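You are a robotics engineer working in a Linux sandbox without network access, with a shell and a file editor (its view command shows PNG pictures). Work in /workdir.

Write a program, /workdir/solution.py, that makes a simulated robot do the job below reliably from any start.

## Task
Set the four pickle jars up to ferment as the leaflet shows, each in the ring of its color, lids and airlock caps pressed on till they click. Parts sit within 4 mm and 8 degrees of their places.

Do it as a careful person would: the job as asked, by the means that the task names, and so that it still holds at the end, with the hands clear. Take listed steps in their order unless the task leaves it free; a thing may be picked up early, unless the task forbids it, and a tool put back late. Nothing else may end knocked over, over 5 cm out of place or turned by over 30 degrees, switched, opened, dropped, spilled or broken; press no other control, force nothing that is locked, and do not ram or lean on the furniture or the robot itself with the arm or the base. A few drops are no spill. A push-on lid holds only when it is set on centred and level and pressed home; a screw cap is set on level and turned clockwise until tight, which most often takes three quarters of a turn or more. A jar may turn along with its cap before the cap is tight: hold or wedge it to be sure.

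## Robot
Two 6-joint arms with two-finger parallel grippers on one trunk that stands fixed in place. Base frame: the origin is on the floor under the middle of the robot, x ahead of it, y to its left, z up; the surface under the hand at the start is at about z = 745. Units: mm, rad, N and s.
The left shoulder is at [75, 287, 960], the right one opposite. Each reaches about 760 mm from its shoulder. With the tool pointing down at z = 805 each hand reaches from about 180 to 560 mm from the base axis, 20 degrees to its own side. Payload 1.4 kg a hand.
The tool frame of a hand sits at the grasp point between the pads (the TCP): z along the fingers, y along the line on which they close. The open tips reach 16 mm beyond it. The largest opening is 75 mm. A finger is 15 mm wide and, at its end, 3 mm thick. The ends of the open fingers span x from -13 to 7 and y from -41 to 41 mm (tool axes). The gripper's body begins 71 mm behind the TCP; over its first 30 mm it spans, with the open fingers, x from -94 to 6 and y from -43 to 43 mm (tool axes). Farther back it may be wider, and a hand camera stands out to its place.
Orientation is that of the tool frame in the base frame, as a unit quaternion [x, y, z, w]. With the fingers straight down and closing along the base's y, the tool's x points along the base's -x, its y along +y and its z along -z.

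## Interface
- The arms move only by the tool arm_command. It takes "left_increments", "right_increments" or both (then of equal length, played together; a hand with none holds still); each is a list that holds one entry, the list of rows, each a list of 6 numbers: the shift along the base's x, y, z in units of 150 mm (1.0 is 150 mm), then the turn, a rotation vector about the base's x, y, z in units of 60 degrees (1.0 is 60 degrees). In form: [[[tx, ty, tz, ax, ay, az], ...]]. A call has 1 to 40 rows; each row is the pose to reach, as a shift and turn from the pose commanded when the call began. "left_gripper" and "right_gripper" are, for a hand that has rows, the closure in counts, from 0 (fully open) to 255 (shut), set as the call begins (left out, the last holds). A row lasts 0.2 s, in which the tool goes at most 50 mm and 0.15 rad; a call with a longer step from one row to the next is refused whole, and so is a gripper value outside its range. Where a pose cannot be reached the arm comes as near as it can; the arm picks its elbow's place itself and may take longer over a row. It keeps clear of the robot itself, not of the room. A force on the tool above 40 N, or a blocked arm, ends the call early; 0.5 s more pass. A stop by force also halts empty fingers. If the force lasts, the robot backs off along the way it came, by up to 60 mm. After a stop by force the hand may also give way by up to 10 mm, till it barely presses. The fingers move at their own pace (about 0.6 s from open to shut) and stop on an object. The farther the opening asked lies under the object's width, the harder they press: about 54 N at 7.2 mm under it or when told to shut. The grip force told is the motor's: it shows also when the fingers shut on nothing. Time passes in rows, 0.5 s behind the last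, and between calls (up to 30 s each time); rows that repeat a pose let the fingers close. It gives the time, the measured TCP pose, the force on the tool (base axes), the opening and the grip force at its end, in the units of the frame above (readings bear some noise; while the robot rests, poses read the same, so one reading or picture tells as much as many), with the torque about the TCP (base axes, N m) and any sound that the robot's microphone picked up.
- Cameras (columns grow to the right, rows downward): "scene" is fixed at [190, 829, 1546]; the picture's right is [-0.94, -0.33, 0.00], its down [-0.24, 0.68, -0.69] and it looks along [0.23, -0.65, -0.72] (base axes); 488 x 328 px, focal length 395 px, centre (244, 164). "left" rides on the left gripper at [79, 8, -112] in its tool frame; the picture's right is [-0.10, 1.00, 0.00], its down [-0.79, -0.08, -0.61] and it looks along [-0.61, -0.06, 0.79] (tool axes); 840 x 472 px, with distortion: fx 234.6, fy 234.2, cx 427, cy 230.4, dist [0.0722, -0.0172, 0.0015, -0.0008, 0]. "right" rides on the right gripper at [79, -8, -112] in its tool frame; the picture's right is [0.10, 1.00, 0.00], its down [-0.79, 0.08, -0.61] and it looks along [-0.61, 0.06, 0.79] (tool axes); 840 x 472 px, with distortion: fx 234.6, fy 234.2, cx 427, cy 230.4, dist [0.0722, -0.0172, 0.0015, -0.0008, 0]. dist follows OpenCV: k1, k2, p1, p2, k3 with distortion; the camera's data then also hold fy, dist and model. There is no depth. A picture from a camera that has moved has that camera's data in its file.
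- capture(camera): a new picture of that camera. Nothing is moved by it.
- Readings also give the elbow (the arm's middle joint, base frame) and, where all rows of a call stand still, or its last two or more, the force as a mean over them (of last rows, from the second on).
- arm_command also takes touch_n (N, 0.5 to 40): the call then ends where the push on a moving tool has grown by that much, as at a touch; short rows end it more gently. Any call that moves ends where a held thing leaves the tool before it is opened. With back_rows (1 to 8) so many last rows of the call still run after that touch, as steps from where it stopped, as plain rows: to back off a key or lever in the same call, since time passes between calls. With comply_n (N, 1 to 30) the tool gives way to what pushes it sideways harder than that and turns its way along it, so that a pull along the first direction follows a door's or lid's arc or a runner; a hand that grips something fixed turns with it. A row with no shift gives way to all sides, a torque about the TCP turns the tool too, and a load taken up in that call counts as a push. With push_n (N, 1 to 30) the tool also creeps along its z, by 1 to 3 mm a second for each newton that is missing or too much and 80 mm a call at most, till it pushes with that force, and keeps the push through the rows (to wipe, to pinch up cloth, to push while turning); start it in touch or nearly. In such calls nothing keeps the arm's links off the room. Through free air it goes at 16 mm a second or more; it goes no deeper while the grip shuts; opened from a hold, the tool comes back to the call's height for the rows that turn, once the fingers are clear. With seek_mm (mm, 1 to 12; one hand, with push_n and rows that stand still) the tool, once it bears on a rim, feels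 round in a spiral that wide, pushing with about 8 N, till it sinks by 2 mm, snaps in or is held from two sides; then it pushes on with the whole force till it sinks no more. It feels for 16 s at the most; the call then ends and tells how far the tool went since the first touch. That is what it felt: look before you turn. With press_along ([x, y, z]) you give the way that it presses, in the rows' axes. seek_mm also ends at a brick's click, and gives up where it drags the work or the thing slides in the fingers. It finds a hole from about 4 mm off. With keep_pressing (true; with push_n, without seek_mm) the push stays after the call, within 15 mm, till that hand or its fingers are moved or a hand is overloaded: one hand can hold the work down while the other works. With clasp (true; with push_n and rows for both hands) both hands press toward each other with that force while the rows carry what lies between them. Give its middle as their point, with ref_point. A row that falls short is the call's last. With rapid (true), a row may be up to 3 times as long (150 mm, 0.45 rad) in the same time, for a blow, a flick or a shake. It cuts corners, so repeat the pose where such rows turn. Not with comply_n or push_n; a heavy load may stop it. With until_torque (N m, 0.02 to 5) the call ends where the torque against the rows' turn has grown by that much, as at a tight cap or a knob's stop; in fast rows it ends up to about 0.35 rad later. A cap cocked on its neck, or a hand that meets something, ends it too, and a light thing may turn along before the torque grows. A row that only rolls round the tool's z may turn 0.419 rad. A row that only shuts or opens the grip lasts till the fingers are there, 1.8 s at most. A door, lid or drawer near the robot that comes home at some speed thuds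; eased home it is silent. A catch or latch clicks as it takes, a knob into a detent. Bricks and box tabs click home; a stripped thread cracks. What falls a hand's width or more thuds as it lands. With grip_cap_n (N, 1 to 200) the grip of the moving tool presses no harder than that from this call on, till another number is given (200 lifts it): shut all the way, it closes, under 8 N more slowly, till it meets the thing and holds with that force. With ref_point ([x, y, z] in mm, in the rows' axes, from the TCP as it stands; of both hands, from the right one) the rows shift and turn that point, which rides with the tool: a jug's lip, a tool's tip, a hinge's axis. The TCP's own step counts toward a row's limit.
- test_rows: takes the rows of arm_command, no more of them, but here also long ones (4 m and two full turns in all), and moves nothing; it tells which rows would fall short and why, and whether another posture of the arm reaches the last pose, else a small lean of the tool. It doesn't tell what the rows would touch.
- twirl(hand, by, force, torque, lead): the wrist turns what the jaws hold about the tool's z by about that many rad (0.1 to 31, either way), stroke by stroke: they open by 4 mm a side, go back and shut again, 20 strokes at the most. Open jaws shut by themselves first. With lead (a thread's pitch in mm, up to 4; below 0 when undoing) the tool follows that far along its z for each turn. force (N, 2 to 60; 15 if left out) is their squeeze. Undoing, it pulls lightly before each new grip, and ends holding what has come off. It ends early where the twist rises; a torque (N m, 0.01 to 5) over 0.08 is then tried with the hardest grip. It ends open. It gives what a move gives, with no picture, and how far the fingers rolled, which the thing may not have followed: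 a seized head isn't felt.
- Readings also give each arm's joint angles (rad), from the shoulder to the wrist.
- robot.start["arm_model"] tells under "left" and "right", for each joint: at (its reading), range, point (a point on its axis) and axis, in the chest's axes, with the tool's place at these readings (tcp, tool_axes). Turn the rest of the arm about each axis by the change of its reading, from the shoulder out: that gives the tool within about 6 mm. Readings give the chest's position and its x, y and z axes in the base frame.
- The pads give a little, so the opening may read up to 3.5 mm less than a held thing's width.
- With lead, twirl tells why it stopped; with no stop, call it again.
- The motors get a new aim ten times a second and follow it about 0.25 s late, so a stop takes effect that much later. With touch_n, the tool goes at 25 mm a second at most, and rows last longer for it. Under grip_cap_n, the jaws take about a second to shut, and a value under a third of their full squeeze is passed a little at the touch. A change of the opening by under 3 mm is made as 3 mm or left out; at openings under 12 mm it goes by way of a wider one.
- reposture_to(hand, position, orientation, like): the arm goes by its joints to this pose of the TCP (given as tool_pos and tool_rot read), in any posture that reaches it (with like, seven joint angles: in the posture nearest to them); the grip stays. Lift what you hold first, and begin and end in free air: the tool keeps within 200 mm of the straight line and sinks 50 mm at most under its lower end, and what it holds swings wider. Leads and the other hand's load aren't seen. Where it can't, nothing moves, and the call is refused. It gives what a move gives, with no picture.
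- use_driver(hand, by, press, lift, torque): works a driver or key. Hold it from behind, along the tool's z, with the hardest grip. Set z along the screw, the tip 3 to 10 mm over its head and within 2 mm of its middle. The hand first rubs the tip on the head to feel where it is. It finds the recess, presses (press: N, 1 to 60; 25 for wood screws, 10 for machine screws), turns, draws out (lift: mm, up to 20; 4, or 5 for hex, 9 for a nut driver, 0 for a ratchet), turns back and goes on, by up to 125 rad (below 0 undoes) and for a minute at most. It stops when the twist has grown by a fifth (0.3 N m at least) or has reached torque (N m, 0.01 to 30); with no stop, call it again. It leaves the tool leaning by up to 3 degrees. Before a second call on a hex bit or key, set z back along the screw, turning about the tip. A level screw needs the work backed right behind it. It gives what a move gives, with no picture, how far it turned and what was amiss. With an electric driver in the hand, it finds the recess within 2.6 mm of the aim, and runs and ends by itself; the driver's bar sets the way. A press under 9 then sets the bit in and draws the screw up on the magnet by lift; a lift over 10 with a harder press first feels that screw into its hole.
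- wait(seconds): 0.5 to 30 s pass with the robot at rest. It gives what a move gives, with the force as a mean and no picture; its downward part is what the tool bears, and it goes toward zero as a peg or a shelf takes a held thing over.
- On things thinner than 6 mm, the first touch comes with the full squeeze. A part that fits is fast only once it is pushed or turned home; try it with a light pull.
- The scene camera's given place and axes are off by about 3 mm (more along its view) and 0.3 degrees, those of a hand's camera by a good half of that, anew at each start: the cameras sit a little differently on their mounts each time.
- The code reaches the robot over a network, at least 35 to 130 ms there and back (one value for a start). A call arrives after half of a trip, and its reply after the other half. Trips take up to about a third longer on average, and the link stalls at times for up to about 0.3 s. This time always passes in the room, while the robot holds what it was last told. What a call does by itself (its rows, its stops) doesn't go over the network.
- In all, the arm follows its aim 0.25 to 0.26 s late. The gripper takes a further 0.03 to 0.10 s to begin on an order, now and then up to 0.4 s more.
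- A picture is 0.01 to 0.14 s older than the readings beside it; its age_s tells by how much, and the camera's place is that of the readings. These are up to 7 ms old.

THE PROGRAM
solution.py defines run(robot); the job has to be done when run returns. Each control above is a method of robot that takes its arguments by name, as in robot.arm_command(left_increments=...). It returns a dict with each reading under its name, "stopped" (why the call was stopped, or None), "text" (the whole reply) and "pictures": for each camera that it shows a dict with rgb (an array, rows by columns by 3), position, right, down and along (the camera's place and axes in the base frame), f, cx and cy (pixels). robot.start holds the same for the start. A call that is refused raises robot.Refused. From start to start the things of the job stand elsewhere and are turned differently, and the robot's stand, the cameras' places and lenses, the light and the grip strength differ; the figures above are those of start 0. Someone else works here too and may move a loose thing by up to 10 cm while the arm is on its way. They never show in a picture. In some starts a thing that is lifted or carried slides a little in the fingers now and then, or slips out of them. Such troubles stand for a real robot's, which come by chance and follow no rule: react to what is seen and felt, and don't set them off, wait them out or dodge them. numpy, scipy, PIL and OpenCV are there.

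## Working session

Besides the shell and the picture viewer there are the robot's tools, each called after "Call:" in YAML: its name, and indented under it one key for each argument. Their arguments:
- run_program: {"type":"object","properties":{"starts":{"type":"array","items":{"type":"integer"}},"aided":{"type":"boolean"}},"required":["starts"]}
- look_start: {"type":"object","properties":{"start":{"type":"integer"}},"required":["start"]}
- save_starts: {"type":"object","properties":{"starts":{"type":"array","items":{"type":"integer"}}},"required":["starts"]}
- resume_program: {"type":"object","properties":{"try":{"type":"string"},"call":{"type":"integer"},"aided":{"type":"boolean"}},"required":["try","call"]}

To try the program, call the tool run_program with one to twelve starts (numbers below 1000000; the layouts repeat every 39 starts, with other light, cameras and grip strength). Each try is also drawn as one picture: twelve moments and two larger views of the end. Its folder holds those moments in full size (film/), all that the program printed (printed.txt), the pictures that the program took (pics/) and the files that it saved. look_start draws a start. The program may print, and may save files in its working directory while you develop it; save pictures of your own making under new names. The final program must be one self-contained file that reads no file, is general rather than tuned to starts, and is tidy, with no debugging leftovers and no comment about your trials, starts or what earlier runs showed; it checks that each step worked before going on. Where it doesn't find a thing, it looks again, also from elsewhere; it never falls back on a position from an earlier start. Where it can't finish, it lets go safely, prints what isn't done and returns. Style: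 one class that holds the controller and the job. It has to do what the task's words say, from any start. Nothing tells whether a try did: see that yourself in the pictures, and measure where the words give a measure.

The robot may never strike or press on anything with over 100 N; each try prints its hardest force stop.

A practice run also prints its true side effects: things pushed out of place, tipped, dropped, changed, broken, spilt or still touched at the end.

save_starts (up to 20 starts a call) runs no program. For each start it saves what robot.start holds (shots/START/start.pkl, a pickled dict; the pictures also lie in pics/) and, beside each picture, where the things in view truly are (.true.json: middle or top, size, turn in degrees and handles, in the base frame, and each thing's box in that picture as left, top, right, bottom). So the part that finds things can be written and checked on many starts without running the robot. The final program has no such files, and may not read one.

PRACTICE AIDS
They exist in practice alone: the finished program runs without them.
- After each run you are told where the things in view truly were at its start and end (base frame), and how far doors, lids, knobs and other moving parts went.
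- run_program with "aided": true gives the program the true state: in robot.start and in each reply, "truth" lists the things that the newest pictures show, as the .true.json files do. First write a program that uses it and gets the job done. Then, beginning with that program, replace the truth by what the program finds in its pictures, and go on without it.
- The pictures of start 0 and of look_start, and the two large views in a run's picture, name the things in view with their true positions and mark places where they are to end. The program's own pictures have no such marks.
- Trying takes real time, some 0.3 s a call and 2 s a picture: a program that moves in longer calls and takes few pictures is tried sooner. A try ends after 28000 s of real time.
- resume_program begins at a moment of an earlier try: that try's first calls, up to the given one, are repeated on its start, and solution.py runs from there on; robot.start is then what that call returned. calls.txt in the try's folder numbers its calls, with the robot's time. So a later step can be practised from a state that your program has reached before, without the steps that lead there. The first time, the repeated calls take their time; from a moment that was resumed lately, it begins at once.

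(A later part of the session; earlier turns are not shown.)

```bash
cd /workdir && cat src/50_find*
```

```text
# ------------------------------------------------------------------------------ finding things
# Each pixel is shared out among tints by how near it is to their sample colours.

PALETTE = {
    "table": [(215, 158, 118), (111, 71, 40), (207, 148, 99), (145, 100, 64)],
    "board": [(83, 67, 42), (263, 241, 178), (249, 226, 163), (191, 171, 117)],
    "caddy": [(136, 102, 90), (102, 59, 37), (103, 68, 53)],
    "mint": [(100, 129, 108), (121, 128, 97), (147, 177, 158)],
    "white": [(269, 266, 265), (104, 90, 65), (204, 178, 169)],
    "black": [(108, 104, 101), (65, 56, 47)],
    "grey": [(107, 94, 73), (176, 169, 166), (134, 124, 111)],
    "red": [(237, 144, 121), (204, 58, 42), (185, 76, 57), (157, 28, 17)],
    "green": [(119, 160, 95), (149, 157, 107), (18, 29, 6), (87, 79, 45)],
    "orange": [(145, 84, 45), (262, 205, 117), (123, 42, 8), (264, 172, 72)],
    "purple": [(89, 61, 54), (97, 49, 59), (47, 12, 37), (174, 127, 152), (155, 92, 167)],
    "yellow": [(106, 73, 9), (267, 254, 109), (124, 96, 45), (209, 197, 117)],
}
# For each kind of part: its tints, the heights above ground at which it shows, and rings (radius, height) inside it.
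LOOKS = {
    "jar": ("", (28, 50, 62), [(25, 6), (25, 25), (25, 45), (25, 64), (12, 64)]),
    "weight": ("mint", (5, 14), [(20, 1.5), (20, 7), (6, 14), (6, 23)]),
    "lid": ("white black", (8, 18), [(28, 3), (28, 12), (20, 12), (11, 24)]),
    "airlock": ("grey white", (14, 26, 42), [(2, 3), (2, 11), (12, 21), (12, 33), (12, 46), (12, 57)]),
    "cap": ("red", (5, 12), [(16, 1.5), (16, 11), (8, 6)]),
}
WOOD = 132 * np.array([1.39, 1.0, 0.655])
CELL = 4.0
GRID = np.stack(np.meshgrid(np.arange(150, 900, CELL), np.arange(-760, 760, CELL), indexing="ij"), -1)


@functools.cache
def tint_table():
    """The share of each tint for every colour of 6 bits a channel."""
    def feature(rgb):
        return np.float32(np.log(np.add(rgb, 12.0)) @ [[12, 0, 4 / 3], [-12, 10, 4 / 3], [0, -10, 4 / 3]])

    colours = feature(np.indices((64, 64, 64)).reshape(3, -1).T * 4 + 1.5)
    near = np.array([functools.reduce(np.logaddexp, (-np.sum((colours - sample)**2, 1) for sample in feature(samples)))
                     for samples in PALETTE.values()]).T
    near = np.exp(near - near.max(1, keepdims=True))
    return near / near.sum(1, keepdims=True)


@functools.cache
def tints(names):
    """For every colour, the joint share of the named tints."""
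    return tint_table()[:, [list(PALETTE).index(name) for name in names.split()]].sum(1)


def colour_code(rgb):
    """The place of colours in the tint table."""
    return np.int32(rgb) // 4 @ np.int32([4096, 64, 1])


def smoothed(rgb, balance):
    return cv2.transform(cv2.GaussianBlur(rgb, (0, 0), 0.6), np.diag(balance))


def sample(view, points):
    """The colours at which points appear in a view, and whether they are in it and clear of the hands."""
    pixels, depth = project(view, points)
    inside = np.clip(pixels, 0, view.size - 1)
    u, v = np.moveaxis(np.rint(inside).astype(int), -1, 0)
    return view.smooth[v, u], (depth > 40) & (inside == pixels).all(-1) & (view.free[v, u] > 0)


def white_balance(views):
    """The gains that give the table its own colour and brightness in these views of one camera."""
    balance, points = np.ones(3), np.insert(patch((300, 750), (-550, 550))[::23], 2, TABLE, 1)
    colours = np.vstack([colours[shown] for colours, shown in (sample(view, points) for view in views)])
    for _ in range(3):
        wood = colours[tints("table")[colour_code(np.minimum(colours * balance, 255))] > 0.5] + 1.0
        balance = WOOD / np.median(wood / wood[:, 1:2], 0) / np.median(wood[:, 1])
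    return balance


def unhidden(view, solids):
    """A mask of the pixels in which none of the solids shows."""
    width, height = view.size
    pixels = np.mgrid[4:height:8, 4:width:8][::-1].reshape(2, -1).T
    rays = np.c_[unproject(view, pixels), np.ones(len(pixels))] @ view.rotation.T
    hidden = blocked(view.position, view.position + 900 * rays, solids).reshape(height // 8, -1)
    return np.uint8(cv2.resize(np.float32(hidden), (width, height)) < 0.02)


def mask_hands(view):
    """Gives a view the solids of both hands, and a mask of the pixels in which neither shows."""
    view.hands = np.concatenate([
        placed(loft_solids(hand_lofts(arm.hand, opening)[2 * (arm.hand == view.hand):], 1.5),
               *true_pose(arm.hand, arm.error, q)) for arm, q, opening in view.arms])
    view.free = unhidden(view, view.hands)


def colour_votes(views, points, table):
    """What a colour table says of points, as a mean over the views in which the nearer count more."""
    total, seen = 0, 0.1
    for view in views:
        colours, shown = sample(view, points)
        weight = np.float32(shown * 300.0**2 / np.maximum(np.sum((points - view.position)**2, -1), 200**2))
        total, seen = total + table[colour_code(colours)].T * weight.T, seen + weight.T
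    return (total / seen).T


def tint_maps(views, heights):
    """For each tint, its share in each cell of the grid at these heights."""
    shares = colour_votes(views, np.dstack([GRID, np.broadcast_to(heights, GRID.shape[:2])]), tint_table())
    return dict(zip(PALETTE, np.moveaxis(shares, -1, 0)))


def patch(x, y):
    """Points that fill a rectangle."""
    return np.mgrid[x[0] + 1:x[1]:2, y[0] + 1:y[1]:2].reshape(2, -1).T


def best_place(kind, layers, yaws):
    """A thing on the table, placed so that each layer's points gather the most from its map."""
    best, reach = None, int(max(norm(points).max() for points, _ in layers) / CELL) + 2
    for yaw in np.radians(yaws):
        score = 0
        for points, values in layers:
            kernel = np.zeros((2 * reach + 1,) * 2, np.float32)
            np.add.at(kernel, tuple(np.rint(points @ turn(2, yaw)[:2, :2].T / CELL + reach).astype(int).T), 1)
            score = score + cv2.filter2D(values, -1, kernel / len(points), borderType=cv2.BORDER_CONSTANT)
        if not best or score.max() > best.score:
            best = thing_at(kind, [*GRID.reshape(-1, 2)[score.argmax()], TABLE], turn(2, yaw), score=score.max())
    return best


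def settle(thing, views, others, spreads):
    """Fits a thing's outline by searches of narrowing spread."""
    for spread in spreads:
        move_to(thing, search(thing, views, spread_of(thing, *spread), others))
    return thing


def evidence(thing, views, others):
    """How much more of a thing's outline lies on edges than chance would have it."""
    share, total = support(all_marks(thing, views, 1, others))
    return (share - 0.4) * total


def find_caddy(views):
    shares, around = tint_maps(views, TABLE + 35), SPINS[:, :2, 0] * 35.5
    caddy = best_place("caddy", [(around + at, shares[colour]) for colour, at in RING_PLACES.items()], range(0, 360, 4))
    return settle(caddy, views, [], [(3, 3, 0.02), (1.5, 1.5, 0.01)]) if caddy.score > 1 else None


def find_boards(views, top):
    """The plain board and the one with the sockets."""
    shares, boards = tint_maps(views, BOARD), []
    light = np.where(top, shares["board"] - shares["table"] - shares["caddy"], -0.5)
    inside, around = patch((-140, 140), (-135, 135)), patch((-156, 156), (-151, 151))
    for _ in range(2):
        board = best_place("board", [(inside, 3 * light), (around, -2 * light)], range(0, 180, 3))
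        light[(np.abs((GRID - board.p[:2]) @ board.r[:2, :2]) < 140).all(-1)] = -1
        ways = [settle(thing_at(kind, board.p, board.r @ turn(2, k * np.pi / 2)), views, [],
                       [(3, 2, 0.02), (1.5, 1, 0.01)]) for kind, count in (("board", 2), ("rack", 4))
                for k in range(count)]
        boards.append(max(ways, key=lambda way: evidence(way, views, [])))
    return boards


def find_table(wood):
    """The cells of the table top, from the share of its tint in each."""
    pieces = ndimage.label(ndimage.binary_opening(ndimage.gaussian_filter(wood, 1.5) > 0.5, iterations=2))[0]
    cells = np.argwhere((pieces > 0) & (np.bincount(pieces.ravel()) > 1500)[pieces])[:, ::-1].astype(np.int32)
    corners = np.int32(cv2.boxPoints(cv2.minAreaRect(cells)))
    return cv2.fillConvexPoly(np.zeros(wood.shape, np.uint8), corners, 1) > 0


def find_leaflet(wood, bare):
    """The leaflet that leans back from the bare table, and the cells that it covers."""
    paper = (1 - 2 * wood) * bare * (GRID[..., 0] > 500)
    edge = best_place("board", [(patch((0, 60), (-208, 208)), paper), (patch((-30, 0), (-230, 230)), -paper)],
                      range(-45, 46, 3))
    local = (GRID - edge.p[:2]) @ edge.r[:2, :2]
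    return (obstacle([box((-8, 200), (-225, 225), (-100, 320))], edge.p, edge.r @ turn(1, 0.54)),
            (local[..., 0] > -20) & (np.abs(local[..., 1]) < 235 + 0.15 * local[..., 0]))


def ground_heights(grounds):
    """For each cell of the grid, the height of what a part would come to rest on."""
    heights = np.full(GRID.shape[:2], TABLE)
    for ground in grounds:
        for top in np.unique(ground.shape.blocks[:, 7]) + ground.p[2]:
            points = np.c_[GRID.reshape(-1, 2), np.full(heights.size, top - 3)]
            np.maximum(heights, top, where=distance(points, ground, 1.0).reshape(heights.shape) < -1.5, out=heights)
    return heights


def cell_of(points):
    index = np.clip(np.rint((points[..., :2] - GRID[0, 0]) / CELL), 0, np.subtract(GRID.shape[:2], 1))
    return tuple(np.moveaxis(index.astype(int), -1, 0))


def core_points(kind):
    return np.vstack([np.c_[radius * SPINS[k % 2 * 2::4, :2, 0], np.full(9, height)]
                      for k, (radius, height) in enumerate(LOOKS[kind][2])])


def colour_match(views, points, tint, others):
    """How much of a tint the views show at sets of points, not counting those inside other things."""
    share, flat = colour_votes(views, points, tints(tint)), points.reshape(-1, 3)
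    for other in others:
        if other.kind in PARTS and norm(middle(other) - flat[0]) < 130:
            share = share * (distance(flat, other, 5.0) > 2).reshape(share.shape)
    return share.mean(-1)


def resting_poses(kind, tint, views, near, heights, others):
    """The likeliest ways for a part to rest near a place, by its colour: parts, the best first."""
    figure, core, rim = SHAPES[kind], core_points(kind), rim_points(kind)
    tilts = {"jar": (18, 65, 90), "airlock": (65, 90)}.get(kind, (14, 26, 145))
    r = np.array([np.eye(3), turn(1, np.pi)] + [spin @ turn(1, np.radians(tilt)) for tilt in tilts
                                                for spin in SPINS[::2 if 60 < tilt < 100 else 4]])
    centres, shifts = np.tile(near, (len(r), 1)), np.indices((3, 3)).reshape(2, -1).T - 1
    for step, keep in ((figure.span / 4, 24), (figure.span / 8, 14), (figure.span / 18, 14)):
        feet = centres[:, None] + step * shifts - apply(r, core.mean(0))[:, None, :2]
        feet = np.dstack([feet, np.zeros(feet.shape[:2])])
        edges = feet[:, :, None] + (rim @ r.transpose(0, 2, 1))[:, None]
        feet[..., 2] = (heights[cell_of(edges)] - edges[..., 2]).max(-1)
        score = colour_match(views, feet[:, :, None] + (core @ r.transpose(0, 2, 1))[:, None], tint, others)
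        order = np.argsort(-score.max(1) - (r[:, 2, 2] > 0.999))[:keep]
        r, feet, score = r[order], feet[order, score.argmax(1)[order]], score.max(1)[order]
        centres = (feet + apply(r, core.mean(0)))[:, :2]
    return [thing_at(kind, feet[k], r[k], tint=tint, match=score[k]) for k in np.argsort(-score)]


def rate(part, views, others):
    """Notes how well a part's colour and outline are borne out; upside down is the less likely."""
    points = core_points(part.kind) @ part.r.T + part.p
    part.match = colour_match(views, points, part.tint, [other for other in others if other is not part])
    part.support = support(all_marks(part, views, 1, others))[0]
    part.score = part.match * (part.support - 0.3) * (0.8 if part.r[2, 2] < -0.3 else 1)
    return part


def nearest_views(views, point, count):
    return sorted(views, key=lambda view: norm(view.position - point) + 1000 * ~sample(view, point)[1])[:count]


def fit_part(kind, tint, views, near, heights, others):
    """The part near a place, in the pose that its colour and its outline bear out best, or None."""
    def fit(pose):
        return rate(settle(pose, views, others, [(2.5, 2, 0.1), (1.2, 1.2, 0.04)]), views, others)

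    def vary(twists):
        return max([best] + [fit(twisted(best, twist)) for twist in twists], key=lambda pose: pose.score)

    slides = np.linspace(-1, 1, 7) * SHAPES[kind].height / 3
    views = nearest_views(views, np.r_[near, heights[cell_of(near)] + 20], 9)
    poses, tried = resting_poses(kind, tint, views, near, heights, others), []
    if poses[0].match < 0.14:
        return None
    for pose in sorted(poses, key=lambda pose: pose.r[2, 2] < 0.999):
        if pose.match > 0.8 * poses[0].match and len(tried) < 5 and all(
                angle_between(pose.r[:, 2], other.r[:, 2]) > 0.2 for other in tried):
            tried.append(fit(pose))
            if pose.support > 0.62 and pose.match > poses[0].match - 0.02 and pose.r[2, 2] > 0.99:
                break
    best = max(tried, key=lambda pose: pose.score)
    if best.r[2, 2] < 0.5 and best.support < 0.45 and best.match > 0.4:
        best = vary([np.r_[slide * (spin @ best.r[:, 2]), rotvec(spin)]
                     for spin in SPINS[::2] for slide in slides[4::2]])
    if 0.37 < best.support < 0.62:
        best = vary([np.r_[slide * best.r[:, 2], flip * best.r[:, 0]] for slide in slides for flip in (0, np.pi)]
                    if best.r[2, 2] < 0.8 else [np.r_[0, 0, 0, 0.2 * spin[:, 0]] for spin in SPINS[::9]])
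    return best if best.score > 0.035 and best.support > 0.43 else None


def find_parts(wanted, views, area, leaflet, heights, known):
    """Up to the wanted number of parts of each kind and tint, in the area and apart from known things."""
    terrain, found = ndimage.grey_closing(ndimage.grey_opening(heights, 7), 7), []
    paper = placed(loft_solids([np.array([(320, 0, 1, -210, 210), (0, 0, 1, -210, 210)])], 10), leaflet.p, leaflet.r)
    plain = [copy_of(view, free=view.free & unhidden(view, paper)) for view in views]
    for kind, tint, count in wanted:
        blur, fits = SHAPES[kind].radius / CELL / 2, []
        shares = [colour_votes(plain, np.dstack([GRID, terrain + height]), tints(tint)) for height in LOOKS[kind][1]]
        strength = area * np.max([ndimage.gaussian_filter(share, blur) - 0.7 * ndimage.gaussian_filter(share, 5 * blur)
                                  for share in shares], 0)
        for thing in known + found:
            if thing.kind in PARTS:
                strength[footprint(thing)] = 0
            elif thing.kind == "caddy" and kind == "jar":
                strength[norm(GRID - (thing.p + thing.r[:, :2] @ RING_PLACES[tint])[:2]) < 70] *= 0.4
        for _ in range(count + 4):
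            near, peak, others = GRID.reshape(-1, 2)[strength.argmax()], strength.max(), known + found + fits
            if peak < (0.08 if len(fits) < count else 0.9 * min(part.strength for part in fits)):
                break
            part = fit_part(kind, tint, views, near, heights, others)
            if part and area[cell_of(middle(part))] and all(
                    norm(middle(part) - middle(other)) > 22 for other in others if other.kind in PARTS):
                part.strength = peak
                strength[footprint(part)] = 0
                fits.append(part)
            strength[norm(GRID - near) < 1.3 * SHAPES[kind].radius] = 0
        fits = sorted(fits, key=lambda part: -part.score)[:count]
        for k, part in enumerate(fits):
            others = known + found + fits[:k] + fits[k + 1:]
            if part.r[2, 2] < 0.8 and any(norm(middle(part) - middle(other)) < 80 for other in fits[k + 1:] + fits[:k]):
                again = fit_part(kind, tint, views, middle(part)[:2], heights, others)
                fits[k] = again if again and again.score > part.score else part
        found += fits
    return found


def footprint(part):
    """The cells of the grid that a part takes up, with a margin."""
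    points = np.c_[GRID.reshape(-1, 2), np.full(GRID[..., 0].size, middle(part)[2])]
    return distance(points, part, 9.0).reshape(GRID.shape[:2]) < 8


def faintest(part):
    """The least share of its outline on edges at which a part counts as seen."""
    return 0.28 if part.kind in SMALL else 0.42


def is_gone(part, view, others):
    """Whether a view shows the place of a part, but neither its colour nor its outline."""
    points = core_points(part.kind) @ part.r.T + part.p
    colours, shown = sample(view, points)
    shown &= ~blocked(view.position, points, cover(part, view, others))
    return (shown.mean() > 0.7 and tints(part.tint)[colour_code(colours[shown])].mean() < 0.1
            and support(all_marks(part, [view], 1, others))[0] < faintest(part))


def refit(thing, views, others, spread):
    """Fits a thing near where it was; it is looked for farther off if that leaves it poorly borne out."""
    def fit(*spreads):
        pose = settle(copy_of(thing), views, rest, spreads)
        return support(all_marks(pose, views, 1, rest))[0], pose

    rest = [other for other in others if other is not thing]
    share, pose = fit(spread)
    if share < 0.6:
        wider, farther = fit(2.5 * np.array(spread), 0.6 * np.array(spread))
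        if wider > share + 0.06:
            share, pose = wider, farther
    move_to(thing, pose)
    return share


def apart(a, b):
    """The distance between the middles of two poses of a part, and the angle between their axes."""
    return np.array([norm(middle(a) - middle(b)), angle_between(a.r[:, 2], b.r[:, 2])])


def in_place(part, goal):
    """Whether a part, as it is seen, sits at a goal."""
    off = middle(part) - middle(goal)
    return norm(off[:2]) < 4.5 and abs(off[2]) < 4.5 and apart(part, goal)[1] < 0.12


def anchor(things, views, heights, calibration):
    """Corrects the calibration with the things' outlines and with what stands flat on the ground."""
    for _ in range(2):
        priors, spreads = [], []
        for thing in things:
            ground = heights[cell_of(thing.p)] if thing.kind in PARTS else TABLE
            flat = thing.kind not in PARTS or (thing.r[2, 2] > 0.997 and abs(thing.p[2] - ground) < 2.5)
            priors.append(thing_at(thing.kind, [*thing.p[:2], ground]) if flat else thing)
            spreads.append(spread_of(thing, 8, 0.4 if flat else 5, 0.01 if flat and thing.kind in PARTS else 0.05))
        adjust(things, spreads, views, [], priors, calibration)
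```

```bash
cd /workdir && cat src/60_plan* src/70_control*
```

```text
# ---------------------------------------------------------------------------------- planning
# A grip is the tool's pose in the frame of the part that it holds, with the width held. A hold is
# a height on the part's axis, how far along the fingers the axis passes, the width and a cost.

HOLDS = {
    "jar": [(62, -2, 60, 0), (72, -2, 60, 0.3), (50, 4, 60, 0.6), (30, 6, 60, 1.2)],
    "weight": [(19, 10, 16, 0), (22, 11, 16, 0.2), (4, 12, 44, 2)],
    "lid": [(20.5, 10, 25, 0), (22, 11, 25, 0.3), (7, 11, 60, 2)],
    "airlock": [(40, 5, 30, 0), (40, 10, 30, 0.2), (51, 9, 30, 0.6), (28, 9, 30, 0.8), (8, 10, 9, 1.5)],
    "cap": [(7, 11, 36, 0), (8.5, 11, 36, 0.3), (4.5, 11, 36, 0.8)],
}
FORCES = {"jar": 0, "weight": 0, "lid": 25, "airlock": 11, "cap": 24}
LEANS = np.radians(np.r_[-165:-29:15, -20, -8, 5:62:8, 70, 80, 90:181:15])
NO_LOAD = np.zeros((0, 3))
REST = np.array([0.0, -0.05, 1.45, 1.1, np.pi / 2, 0.0])
ASIDE = REST - [0.9, 0, 0, 0, 0, 0]
WIDEST = 75.0


@functools.cache
def grips(kind):
    """All the grips on a kind of part that touch it with the pads alone."""
    result, part = [], thing_at(kind, np.zeros(3))
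    for (height, depth, width, cost), lean in itertools.product(HOLDS[kind], LEANS):
        r = tool_down(0, lean)
        p = UP * height - r[:, 2] * depth
        if distance(p + hand_points("left", width + 4) @ r.T, part).min() > 0.7:
            result.append(Record(p=p, r=r, width=width, wide=min(width + 14, WIDEST), loose=width + 10,
                                 cost=cost + 1.5 * abs(lean - 0.25)))
    return result


def gripping(part, grip, near):
    """The tool's pose for a grip on a part, turned about the part's axis as near as can be to a pose."""
    fit = grip.r @ near.r.T @ part.r
    r = part.r @ turn(2, np.arctan2(fit[0, 1] - fit[1, 0], fit[0, 0] + fit[1, 1]))
    return Record(p=part.p + r @ grip.p, r=r @ grip.r, way=near.way)


def load_of(part, grip):
    """A held part's rim points in the tool frame."""
    return (rim_points(part.kind) - grip.p) @ grip.r


def clearance(arm, q, opening, obstacles, load=NO_LOAD, limit=25.0):
    """How far an arm at each set of motor angles stays from the obstacles, up to the limit.

    The robot refuses to enter keep-outs. It goes by its motors for that, and they need less of a margin.
    """
    gap = np.full(len(q), limit)
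    for keep_out in {thing.kind == "keep-out" for thing in obstacles}:
        points, radii = arm_points(arm.hand, NO_ERROR if keep_out else arm.error, q, opening, load)
        for chosen in (radii < 10, radii >= 10):
            flat, reach = points[:, chosen].reshape(-1, 3), limit + radii[chosen].max()
            low, high = flat.min(0) - reach, flat.max(0) + reach
            for thing in obstacles:
                if (thing.kind == "keep-out") == keep_out and norm(
                        np.clip(thing.p, low, high) - thing.p) < thing.shape.extent:
                    gaps = distance(flat, thing, reach).reshape(len(q), -1) - radii[chosen]
                    gap = np.minimum(gap, gaps.min(1) + 12 * keep_out)
    return gap


def posture_cost(q):
    return 6 * np.maximum(0.3 - joint_room(q), 0) + 0.25 * (q[..., 4] - np.pi / 2)**2 + 0.25 * q[..., 5]**2


def stance(arm, part, grip, opening, grounds, obstacles, least=1.0, force=0):
    """The best way round to have this grip on a part and press it down with a force (N), or None.

    It holds the tool's pose, the way out from there (up, but in the plane of the fingers) and a cost.
    """
    p, r = part.p + part.r @ SPINS @ grip.p, part.r @ SPINS @ grip.r
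    way = unit(UP - r[..., 1] * r[:, 2, 1:2])
    chosen = np.flatnonzero((r[:, 2, 2] < 0.1) & (joint_room(inverse(arm.hand, p, r)) > -0.02))
    if not len(chosen):
        return None
    line = p[chosen] + np.array([0, 20, 72])[:, None, None] * way[chosen]
    q = motor_angles(arm.hand, arm.error, line, np.stack([r[chosen]] * 3))
    keep = joint_room(q).min(0) > (0.06 if least > 0 else 0.03)
    if keep.any():
        keep[keep] = clearance(arm, q[0, keep], opening, grounds, limit=2.0) > least - 0.3
    if keep.any() and force:
        pressed = q[0, keep] + force * sag(arm.hand, q[0, keep])
        keep[keep] = (joint_room(pressed) > -0.02) & (clearance(arm, pressed, opening, BODY[1:]) > 5)
    if not keep.any():
        return None
    chosen, q = chosen[keep], q[:, keep]
    gap = clearance(arm, q.reshape(-1, 6), opening, obstacles, limit=14.0).reshape(3, -1).min(0)
    cost = posture_cost(q[0]) + 5 * (1 - gap / 14)**3 + 4 * r[chosen, 2, 1]**2
    k = np.argmin(np.where(gap > least, cost, np.inf))
    return Record(arm=arm, part=part, grip=grip, p=p[chosen[k]], r=r[chosen[k]], way=way[chosen[k]],
                  cost=cost[k], gap=gap[k]) if gap[k] > least else None


def meeting(give, take, obstacles, least):
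    """The tool poses at which one hand, with its grip, passes a part to the other, or None."""
    spins, giver, taker = SPINS[::3], give.arm, take.arm
    gap = np.full(len(spins), 12.0)
    for held, coming in ((give.grip.width, take.grip.wide), (give.grip.wide, take.grip.width)):
        skin = (take.grip.p + hand_points(taker.hand, coming) @ take.grip.r.T) @ spins.transpose(0, 2, 1)
        hand = obstacle(hand_blocks(giver.hand, held), give.grip.p, give.grip.r)
        gap = np.minimum(gap, distance(skin.reshape(-1, 3), hand, 12.0).reshape(len(spins), -1).min(1))
    if gap.max() < least:
        return None
    random = np.random.default_rng(0)
    spins = spins[random.choice(np.flatnonzero(gap >= max(least, gap.max() - 2)), 6000)]
    r, p = Rotation.random(6000, random).as_matrix(), random.uniform([260, -60, 970], [420, 60, 1060], (6000, 3))
    sides = [(giver, p + r @ give.grip.p, r @ give.grip.r),
             (taker, p + r @ spins @ take.grip.p, r @ spins @ take.grip.r)]
    q = np.array([[inverse(arm.hand, at - back * axes[..., 2], axes) for back in (0, 70)] for arm, at, axes in sides])
    cost = np.where(joint_room(q).min((0, 1)) > 0.2, posture_cost(q).sum((0, 1)), np.inf)
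    cost += (sides[0][2][:, 2, 2] + sides[1][2][:, 2, 2]) + 2 * np.abs(sides[0][2][:, 2, 1])
    for k in np.argsort(cost)[:min(40, np.isfinite(cost).sum())]:
        links_apart = clearance(taker, q[1, :, k], take.grip.wide, arm_obstacles(giver, q[0, 0, k], 0)[2:]).min() > 24
        if links_apart and all(clearance(arm, angles, WIDEST, obstacles).min() > 24
                               for arm, angles in zip((giver, taker), q[:, :, k])):
            return [Record(p=at[k], r=axes[k], way=-axes[k, :, 2], gap=gap.max()) for _, at, axes in sides]
    return None


def placing(arm, goal, grip, grounds, obstacles, least=1.0):
    """The stance for setting a part in its place; a weight may be let go a little above it."""
    found = []
    for drop in (0, 7, 14) if goal.kind == "weight" else (0,):
        place = stance(arm, thing_at(goal.kind, goal.p + drop * UP), grip, grip.loose, grounds, obstacles, least,
                       FORCES[goal.kind])
        if place:
            place.goal, place.drop, place.cost = goal, drop, place.cost + grip.cost + drop / 5
            found.append(place)
    return min(found, key=lambda place: place.cost, default=None)


def resample(hand, path, step):
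    """Points along a path of motor angles, about a step (mm) apart, and the way covered at each."""
    share = np.linspace(0, 1, 12, endpoint=False)[:, None]
    q = np.vstack([a + share * (b - a) for a, b in zip(path, path[1:])] + [path[-1]])
    way = np.r_[0, np.cumsum(strides(hand, q) + 1e-6)]
    even = np.linspace(0, way[-1], 2 + int(way[-1] / step))
    return np.array([np.interp(even, way, column) for column in q.T]).T, even


def strides(hand, q):
    """The length of each step of the tool, a turn counting as much as it does toward a row's limit."""
    p, r = forward(hand, q)
    return np.maximum(norm(np.diff(p, axis=0)), 333 * norm(rotvec(r[1:] @ r[:-1].transpose(0, 2, 1))))


def route(arm, start, goal, opening, obstacles, load, permitted):
    """The shortest of some paths of motor angles that is permitted and stays clear of the obstacles, or None.

    A load is carried low and away from the table's near edge where that can be done.
    """
    def raised(q, by):
        return np.clip(q + by * np.array([0, -1, 0, 1, 0, 0]), Q_MIN + 0.05, Q_MAX - 0.05)

    def cost(track):
        p = forward(arm.hand, track[1])[0] * [-1, 0, 1]
        return track[2][-1] + (6 * (p.max(0) - p[[0, -1]].max(0)).sum() if len(load) else 0)

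    rises, random = (0, 0.07, 0.15, 0.25, 0.4, 0.6), np.random.default_rng(0)
    paths = [[start, raised(start, a), raised(goal, b), goal] for a in rises for b in rises]
    paths += [[start, raised(start, a), REST + random.normal(0, 0.3, 6) * [1.5, 1, 1, 1, 1, 1], raised(goal, b), goal]
              for a, b in random.choice(rises, (60, 2))]
    for height in np.linspace(0, 1, 100)**2 * 110 if len(load) else []:
        p, r = forward(arm.hand, start + np.outer(random.uniform([0, 0.5], [0.5, 1]), goal - start))
        p[:, 2] = np.minimum(p[:, 2], forward(arm.hand, np.array([start, goal]))[0][:, 2].max())
        paths.append([start, *inverse(arm.hand, p + random.normal([0, 0, height], [45, 45, 0]), r), goal])
    tracks = [(path, *resample(arm.hand, path, 14)) for path in paths if joint_room(np.array(path[1:-1])).min() > 0.03]
    ends = clearance(arm, np.array([start, goal]), opening, obstacles, load) - 1
    if ends[1] < -4:
        return None
    tight = []
    for path, q, way in sorted(tracks, key=cost):
        needed = np.minimum(np.minimum(ends[0] + 0.3 * way, ends[1] + 0.3 * (way[-1] - way)), 24)
        lack = (needed - clearance(arm, q, opening, obstacles, load)).max()
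        if lack <= 0 and permitted(path):
            return path
        if 0 < lack < 12:
            tight.append((lack, path))
    return next((path for _, path in sorted(tight, key=lambda each: each[0]) if permitted(path)), None)


def angles_at(arm, pose, heights):
    """The motor angles with the tool backed off from a pose along its way out."""
    p = pose.p + np.multiply.outer(heights, pose.way)
    return motor_angles(arm.hand, arm.error, p, np.broadcast_to(pose.r, p.shape + (3,)))


def viewpoints(arm, target, ranges):
    """Motor angles at which the hand's camera sees the target clear of its fingers, and its places."""
    grid = np.array(list(itertools.product(np.radians(np.arange(-130, 131, 13)), np.radians([12, 30, 48, 66]),
                                           np.radians([-35, 0, 35]), ranges)))
    heading, pitch, aside, away = grid.T
    r = tool_down(heading, pitch)
    sight = r @ turn(1, -0.3) @ turn(0, aside)[..., 2:]
    eye = target - away[:, None] * sight[..., 0]
    q = motor_angles(arm.hand, arm.error, eye - r @ CAMERA, r)
    keep = joint_room(q) > 0.1
    return q[keep], eye[keep]


# ------------------------------------------------------------------------ controller and job

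FRICTION = np.array([0.009, 0.011, 0.015, 0.016, 0.015, 0.013])
FRICTION_BY_LOAD = np.array([0, 0.002, 0, 0, 0, 0])
RUN_UP = np.array([0.012, 0.025, 0.02, 0.025, 0.025, 0.025])
TRIM = np.array([[0, -0.008, -0.004, -0.006, -0.001, -0.004], [0, -0.007, 0.004, 0.004, 0.001, 0.004]])
APPROACH, ENTRY = 22, 15
BASES = {"weight": 0, "lid": 0, "airlock": 2, "cap": 2}
GAPS = {"jar": 28, "weight": 41, "lid": 18, "airlock": 25, "cap": 17}
PUSHES = {"jar": [4], "weight": [], "lid": [8, 17, 23, 29, 35], "airlock": [8, 16], "cap": [7, 16, 22, 28, 34]}
NUDGES = {"jar": [3], "weight": [2], "lid": [7], "airlock": [4, 9], "cap": [7]}
CLICKING = ("lid", "cap")
KIT = [("lid", "white black", 4), ("cap", "red", 4), ("weight", "mint", 4),
       *(("jar", colour, 1) for colour in RING_PLACES), ("airlock", "grey white", 4)]
# Poses of the left tool for looking over the table: x, y, z, and heading, pitch and bank in degrees.
LOOKOUTS = np.array([(480, 120, 940, -85, 20, 0), (510, 250, 960, -80, -10, 25), (510, 520, 980, -75, -5, 20),
                     (430, 520, 940, -50, 40, 0), (220, 550, 950, 5, 30, 5), (220, 310, 1000, 5, 20, -5),
                     (420, 270, 940, -10, 45, 0), (220, 110, 950, 15, 30, 0), (510, 80, 980, 80, -10, -30),
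                     (490, 260, 950, 100, 5, -5), (470, 430, 940, 95, 15, 0)])
WEIGHTS = {"jar": 2.0, "weight": 0.4, "lid": 0.15, "airlock": 0.1, "cap": 0.05}
TABLE_TOP = obstacle([box((150, 1100), (-900, 900), (TABLE - 100, TABLE))])


class Setback(Exception):
    """A step did not work out."""


class Fermenter:
    """Drives the two arms, keeps track of the kit and puts it together."""

    def __init__(self, robot):
        self.robot = robot
        self.reading = robot.start
        self.sounds = []
        self.arms = [Record(hand=hand, error=ERROR_MEAN, balance=np.ones(3), trim=TRIM.copy(), sense=np.ones(6),
                            adrift=False, part=None, grip=None, taken_at=0) for hand in SIDE]
        for arm in self.arms:
            arm.aim = self.angles(arm)
        self.things, self.grounds, self.fixtures = [], [TABLE_TOP], BODY
        self.caddy, self.leaflet, self.area, self.boards = None, None, None, []
        self.stacks = {colour: [] for colour in RING_PLACES}
        self.random, self.setbacks = np.random.default_rng(0), 0

    # ---- readings

    def other(self, arm):
        return self.arms[arm is self.arms[0]]

    def angles(self, arm):
        """The motor readings, made finer with the tool's reading."""
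        q = np.delete(self.reading[arm.hand + "_joint angles"], 2)
        miss = self.reading[arm.hand + "_tool_pos"] - forward(arm.hand, q)[0]
        slope = jacobian(arm.hand, q)[:3]
        return q + slope.T @ np.linalg.solve(slope @ slope.T + 2500 * np.eye(3), miss)

    def opening(self, arm):
        return self.reading[arm.hand + "_grip_width"]

    def grips_well(self, arm, grip):
        return abs(self.opening(arm) - grip.width + 1) < 3.5

    def tool(self, arm):
        q = self.angles(arm)
        return true_pose(arm.hand, arm.error, q, arm.aim - q)

    def obstacles(self, arm):
        """All that an arm has to keep off, except for the table and the boards."""
        other = self.other(arm)
        return ([thing for thing in self.things if thing is not arm.part] + self.fixtures
                + arm_obstacles(other, self.angles(other), self.opening(other)))

    def holder(self):
        return next((arm for arm in self.arms if arm.part), None)

    def capture(self, arm):
        picture = self.robot.capture(camera=arm.hand)["pictures"][arm.hand]
        axes = np.array([picture["right"], picture["down"], picture["along"]]).T
        q = self.angles(arm)
        view = Record(hand=arm.hand, q=q, lag=arm.aim - q, rgb=picture["rgb"], dist=np.array(picture["dist"]),
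                      told=(np.array(picture["position"]), Rotation.from_matrix(axes).as_matrix()),
                      focal=np.array([picture["f"], picture["fy"]]), centre=np.array([picture["cx"], picture["cy"]]),
                      size=np.array(picture["rgb"].shape[1::-1]), smooth=smoothed(picture["rgb"], arm.balance),
                      arms=[(each, self.angles(each), self.opening(each)) for each in self.arms])
        view.position, view.rotation = camera_pose(view, arm.error)
        mask_hands(view)
        return view

    # ---- moving

    def rows(self, arm, aims):
        """An arm's present command and these motor angles, with as many in between as a row's limit asks."""
        rows = [arm.aim]
        for aim in np.clip(aims, Q_MIN + 0.02, Q_MAX - 0.02):
            count = 1
            while strides(arm.hand, np.linspace(rows[-1], aim, count + 1)).max() > 48:
                count += 1
            rows += list(np.linspace(rows[-1], aim, count + 1)[1:])
        return np.array(rows)

    def increments(self, arm, rows):
        p, r = forward(arm.hand, rows)
        steps = np.hstack([(p[1:] - p[0]) / 150, rotvec(r[1:] @ r[0].T) / (np.pi / 3)])
        return {arm.hand + "_increments": [steps.tolist()]}

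    def permits(self, arm, aims):
        """Whether the robot would take an arm's command through these motor angles."""
        rows = self.rows(arm, aims)
        rows = rows[np.linspace(0, len(rows) - 1, min(len(rows), 41)).round().astype(int)]
        reply = self.robot.test_rows(**self.increments(arm, rows))
        self.sounds.append(reply.get("heard") or "")
        return "fall short" not in reply["text"]

    def send(self, arm, aims, opening=None):
        """Runs an arm's command through these motor angles."""
        rows, options = self.rows(arm, aims), {}
        if opening is not None:
            options[arm.hand + "_gripper"] = round(255 * (1 - np.clip(opening / WIDEST, 0, 1)))
        for first in range(1, len(rows), 40):
            self.reading = self.robot.arm_command(**self.increments(arm, rows[first - 1:first + 40]), **options)
            arm.aim = rows[first:first + 40][-1]
            self.sounds.append(self.reading.get("heard") or "")
            trouble = self.reading["stopped"] or next((key for key in self.reading if "out of reach" in key), None)
            for each in self.arms if trouble else []:
                each.aim, each.adrift = self.angles(each), True
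            trouble = self.follow_loads() or trouble
            if trouble:
                raise Setback(trouble)

    def follow_loads(self):
        """Moves held parts along with their hands, and tells if one has left the fingers."""
        for arm in self.arms:
            part = arm.part
            if part and self.opening(arm) < 3:
                arm.part = None
                self.forget(part)
                return f"the {part.kind} has slipped out of the {arm.hand} hand"
            if part:
                p, r = self.tool(arm)
                part.r = r @ arm.grip.r.T
                part.p = p - part.r @ arm.grip.p
        return None

    def note_grip(self, arm, part, grip):
        """Records how a hand holds a part, from where both are now."""
        p, r = self.tool(arm)
        arm.part, arm.grip = part, copy_of(grip, p=part.r.T @ (p - part.p), r=part.r.T @ r)

    def regain(self, arm):
        """Gives the arm a known command again after a call that was cut short, if it is free enough."""
        q = self.angles(arm)
        p, r = forward(arm.hand, q)
        with contextlib.suppress(self.robot.Refused):
            self.reading = self.robot.reposture_to(hand=arm.hand, position=p.tolist(), like=np.insert(q, 2, 0).tolist(),
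                                                   orientation=Rotation.from_matrix(r).as_quat().tolist())
            arm.aim, arm.adrift = q, False

    def friction(self, arm, q):
        return FRICTION + FRICTION_BY_LOAD * np.abs(gravity_torque(arm.hand, q))

    def trim_index(self, arm):
        return (arm.sense > 0).astype(int), np.arange(6)

    def bearing(self, arm, q):
        return -WEIGHTS[arm.part.kind] * sag(arm.hand, q) if arm.part else 0.0

    def eased(self, arm, path, stride):
        """The aims that follow a path of motor angles, easing in and out, ahead of the friction."""
        q, way = resample(arm.hand, path, 2)
        time = np.linspace(0, 1, 4 + int(1.25 * way[-1] / stride))
        q = q[np.rint((0.5 * time + 0.5 * time**2 * (3 - 2 * time)) * (len(q) - 1)).astype(int)]
        lead = self.friction(arm, q[1:]) * np.tanh(np.diff(q, axis=0) / 0.002)
        aims = q[1:] + lead + self.bearing(arm, q[-1])
        return [*aims, aims[-1], aims[-1]]

    def travel(self, arm, goal, opening=None, urgent=True):
        """Goes through free air to these motor angles; if urgent, the other arm makes way as far as it has to."""
        load, other = load_of(arm.part, arm.grip) if arm.part else NO_LOAD, self.other(arm)
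        width, stride = opening or self.opening(arm), 30 if arm.part else 42
        if not joint_room(goal) > 0:
            raise Setback("out of reach")
        retreats = [REST, ASIDE] if urgent and (goal is REST or not other.part) else []
        while True:
            room = clearance(arm, goal[None], width, arm_obstacles(other, self.angles(other), WIDEST), load)[0]
            path = (room > 22 or not retreats) and route(
                arm, self.angles(arm), goal, width, self.obstacles(arm) + self.grounds, load,
                lambda path: self.permits(arm, self.eased(arm, path, stride)))
            if path:
                break
            if not retreats:
                raise Setback(f"the {arm.hand} arm has no free way")
            self.travel(other, retreats.pop(0), urgent=False)
        self.send(arm, self.eased(arm, path, stride), opening)
        if arm.adrift and goal is REST:
            self.regain(arm)

    def glide(self, arm, q):
        """The aims that take each joint through these angles in its present sense."""
        if not np.isfinite(q).all():
            raise Setback("out of reach")
        aims = q + arm.sense * self.friction(arm, q[-1]) + self.bearing(arm, q[-1]) + arm.trim[self.trim_index(arm)]
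        return [*aims, aims[-1]]

    def hover(self, arm, pose, height):
        """Comes down to a height over a tool pose, along its way in.

        Every joint takes a run-up, so that its friction repeats and the arm's trim can learn it.
        """
        left = np.linspace(1, 0, 14)**1.6
        q, here = angles_at(arm, pose, height + APPROACH * left), self.angles(arm)
        arm.sense = np.where(q[-1] - q[0] < -0.004, -1, 1)
        q -= np.outer(left, arm.sense * np.maximum(RUN_UP - np.abs(q[-1] - q[0]), 0))
        down = self.glide(arm, q)
        up = (resample(arm.hand, [here, q[0]], 14)[0][1:] + self.bearing(arm, here)
              + self.friction(arm, here) * np.tanh((q[0] - here) / 0.004))
        self.send(arm, [*up, up[-1], *down])
        if norm(self.tool(arm)[0] - pose.p - height * pose.way) > 16 and not arm.adrift:
            raise Setback(f"something holds the {arm.hand} hand back")
        arm.trim[self.trim_index(arm)] += 0.7 * np.clip(self.shortfall(arm, q[-1]), -0.012, 0.012)
        arm.trim = np.clip(arm.trim, TRIM - 0.018, TRIM + 0.018)

    def descend(self, arm, pose, top, stop):
        """Goes on down from a hover."""
        q = angles_at(arm, pose, stop + (top - stop) * np.linspace(1, 0, 7 + int((top - stop) / 4))**1.3)
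        arm.sense = np.where(np.abs(q[-1] - q[0]) > 0.004, np.sign(q[-1] - q[0]), arm.sense)
        self.send(arm, self.glide(arm, q))

    def shortfall(self, arm, q):
        return q - motor_angles(arm.hand, arm.error, *self.tool(arm))

    def rise(self, arm, height, way=UP):
        """Goes straight up, or as far up as the arm reaches and the robot permits."""
        p, r = self.tool(arm)
        q = angles_at(arm, Record(p=p, r=r, way=way), np.linspace(0, height, 9)[1:])
        q = q[joint_room(q) > 0.03]
        for count in range(len(q), 0, -1):
            aims = self.eased(arm, [self.angles(arm), *q[:count]], 14)
            if self.permits(arm, aims):
                self.send(arm, aims)
                return

    def let_go(self, arm, opening, way=UP):
        arm.part = None
        self.send(arm, [self.angles(arm)] * 2, opening)
        if self.opening(arm) < opening - 4:
            self.send(arm, [arm.aim], opening)
        self.rise(arm, 60, way)
```

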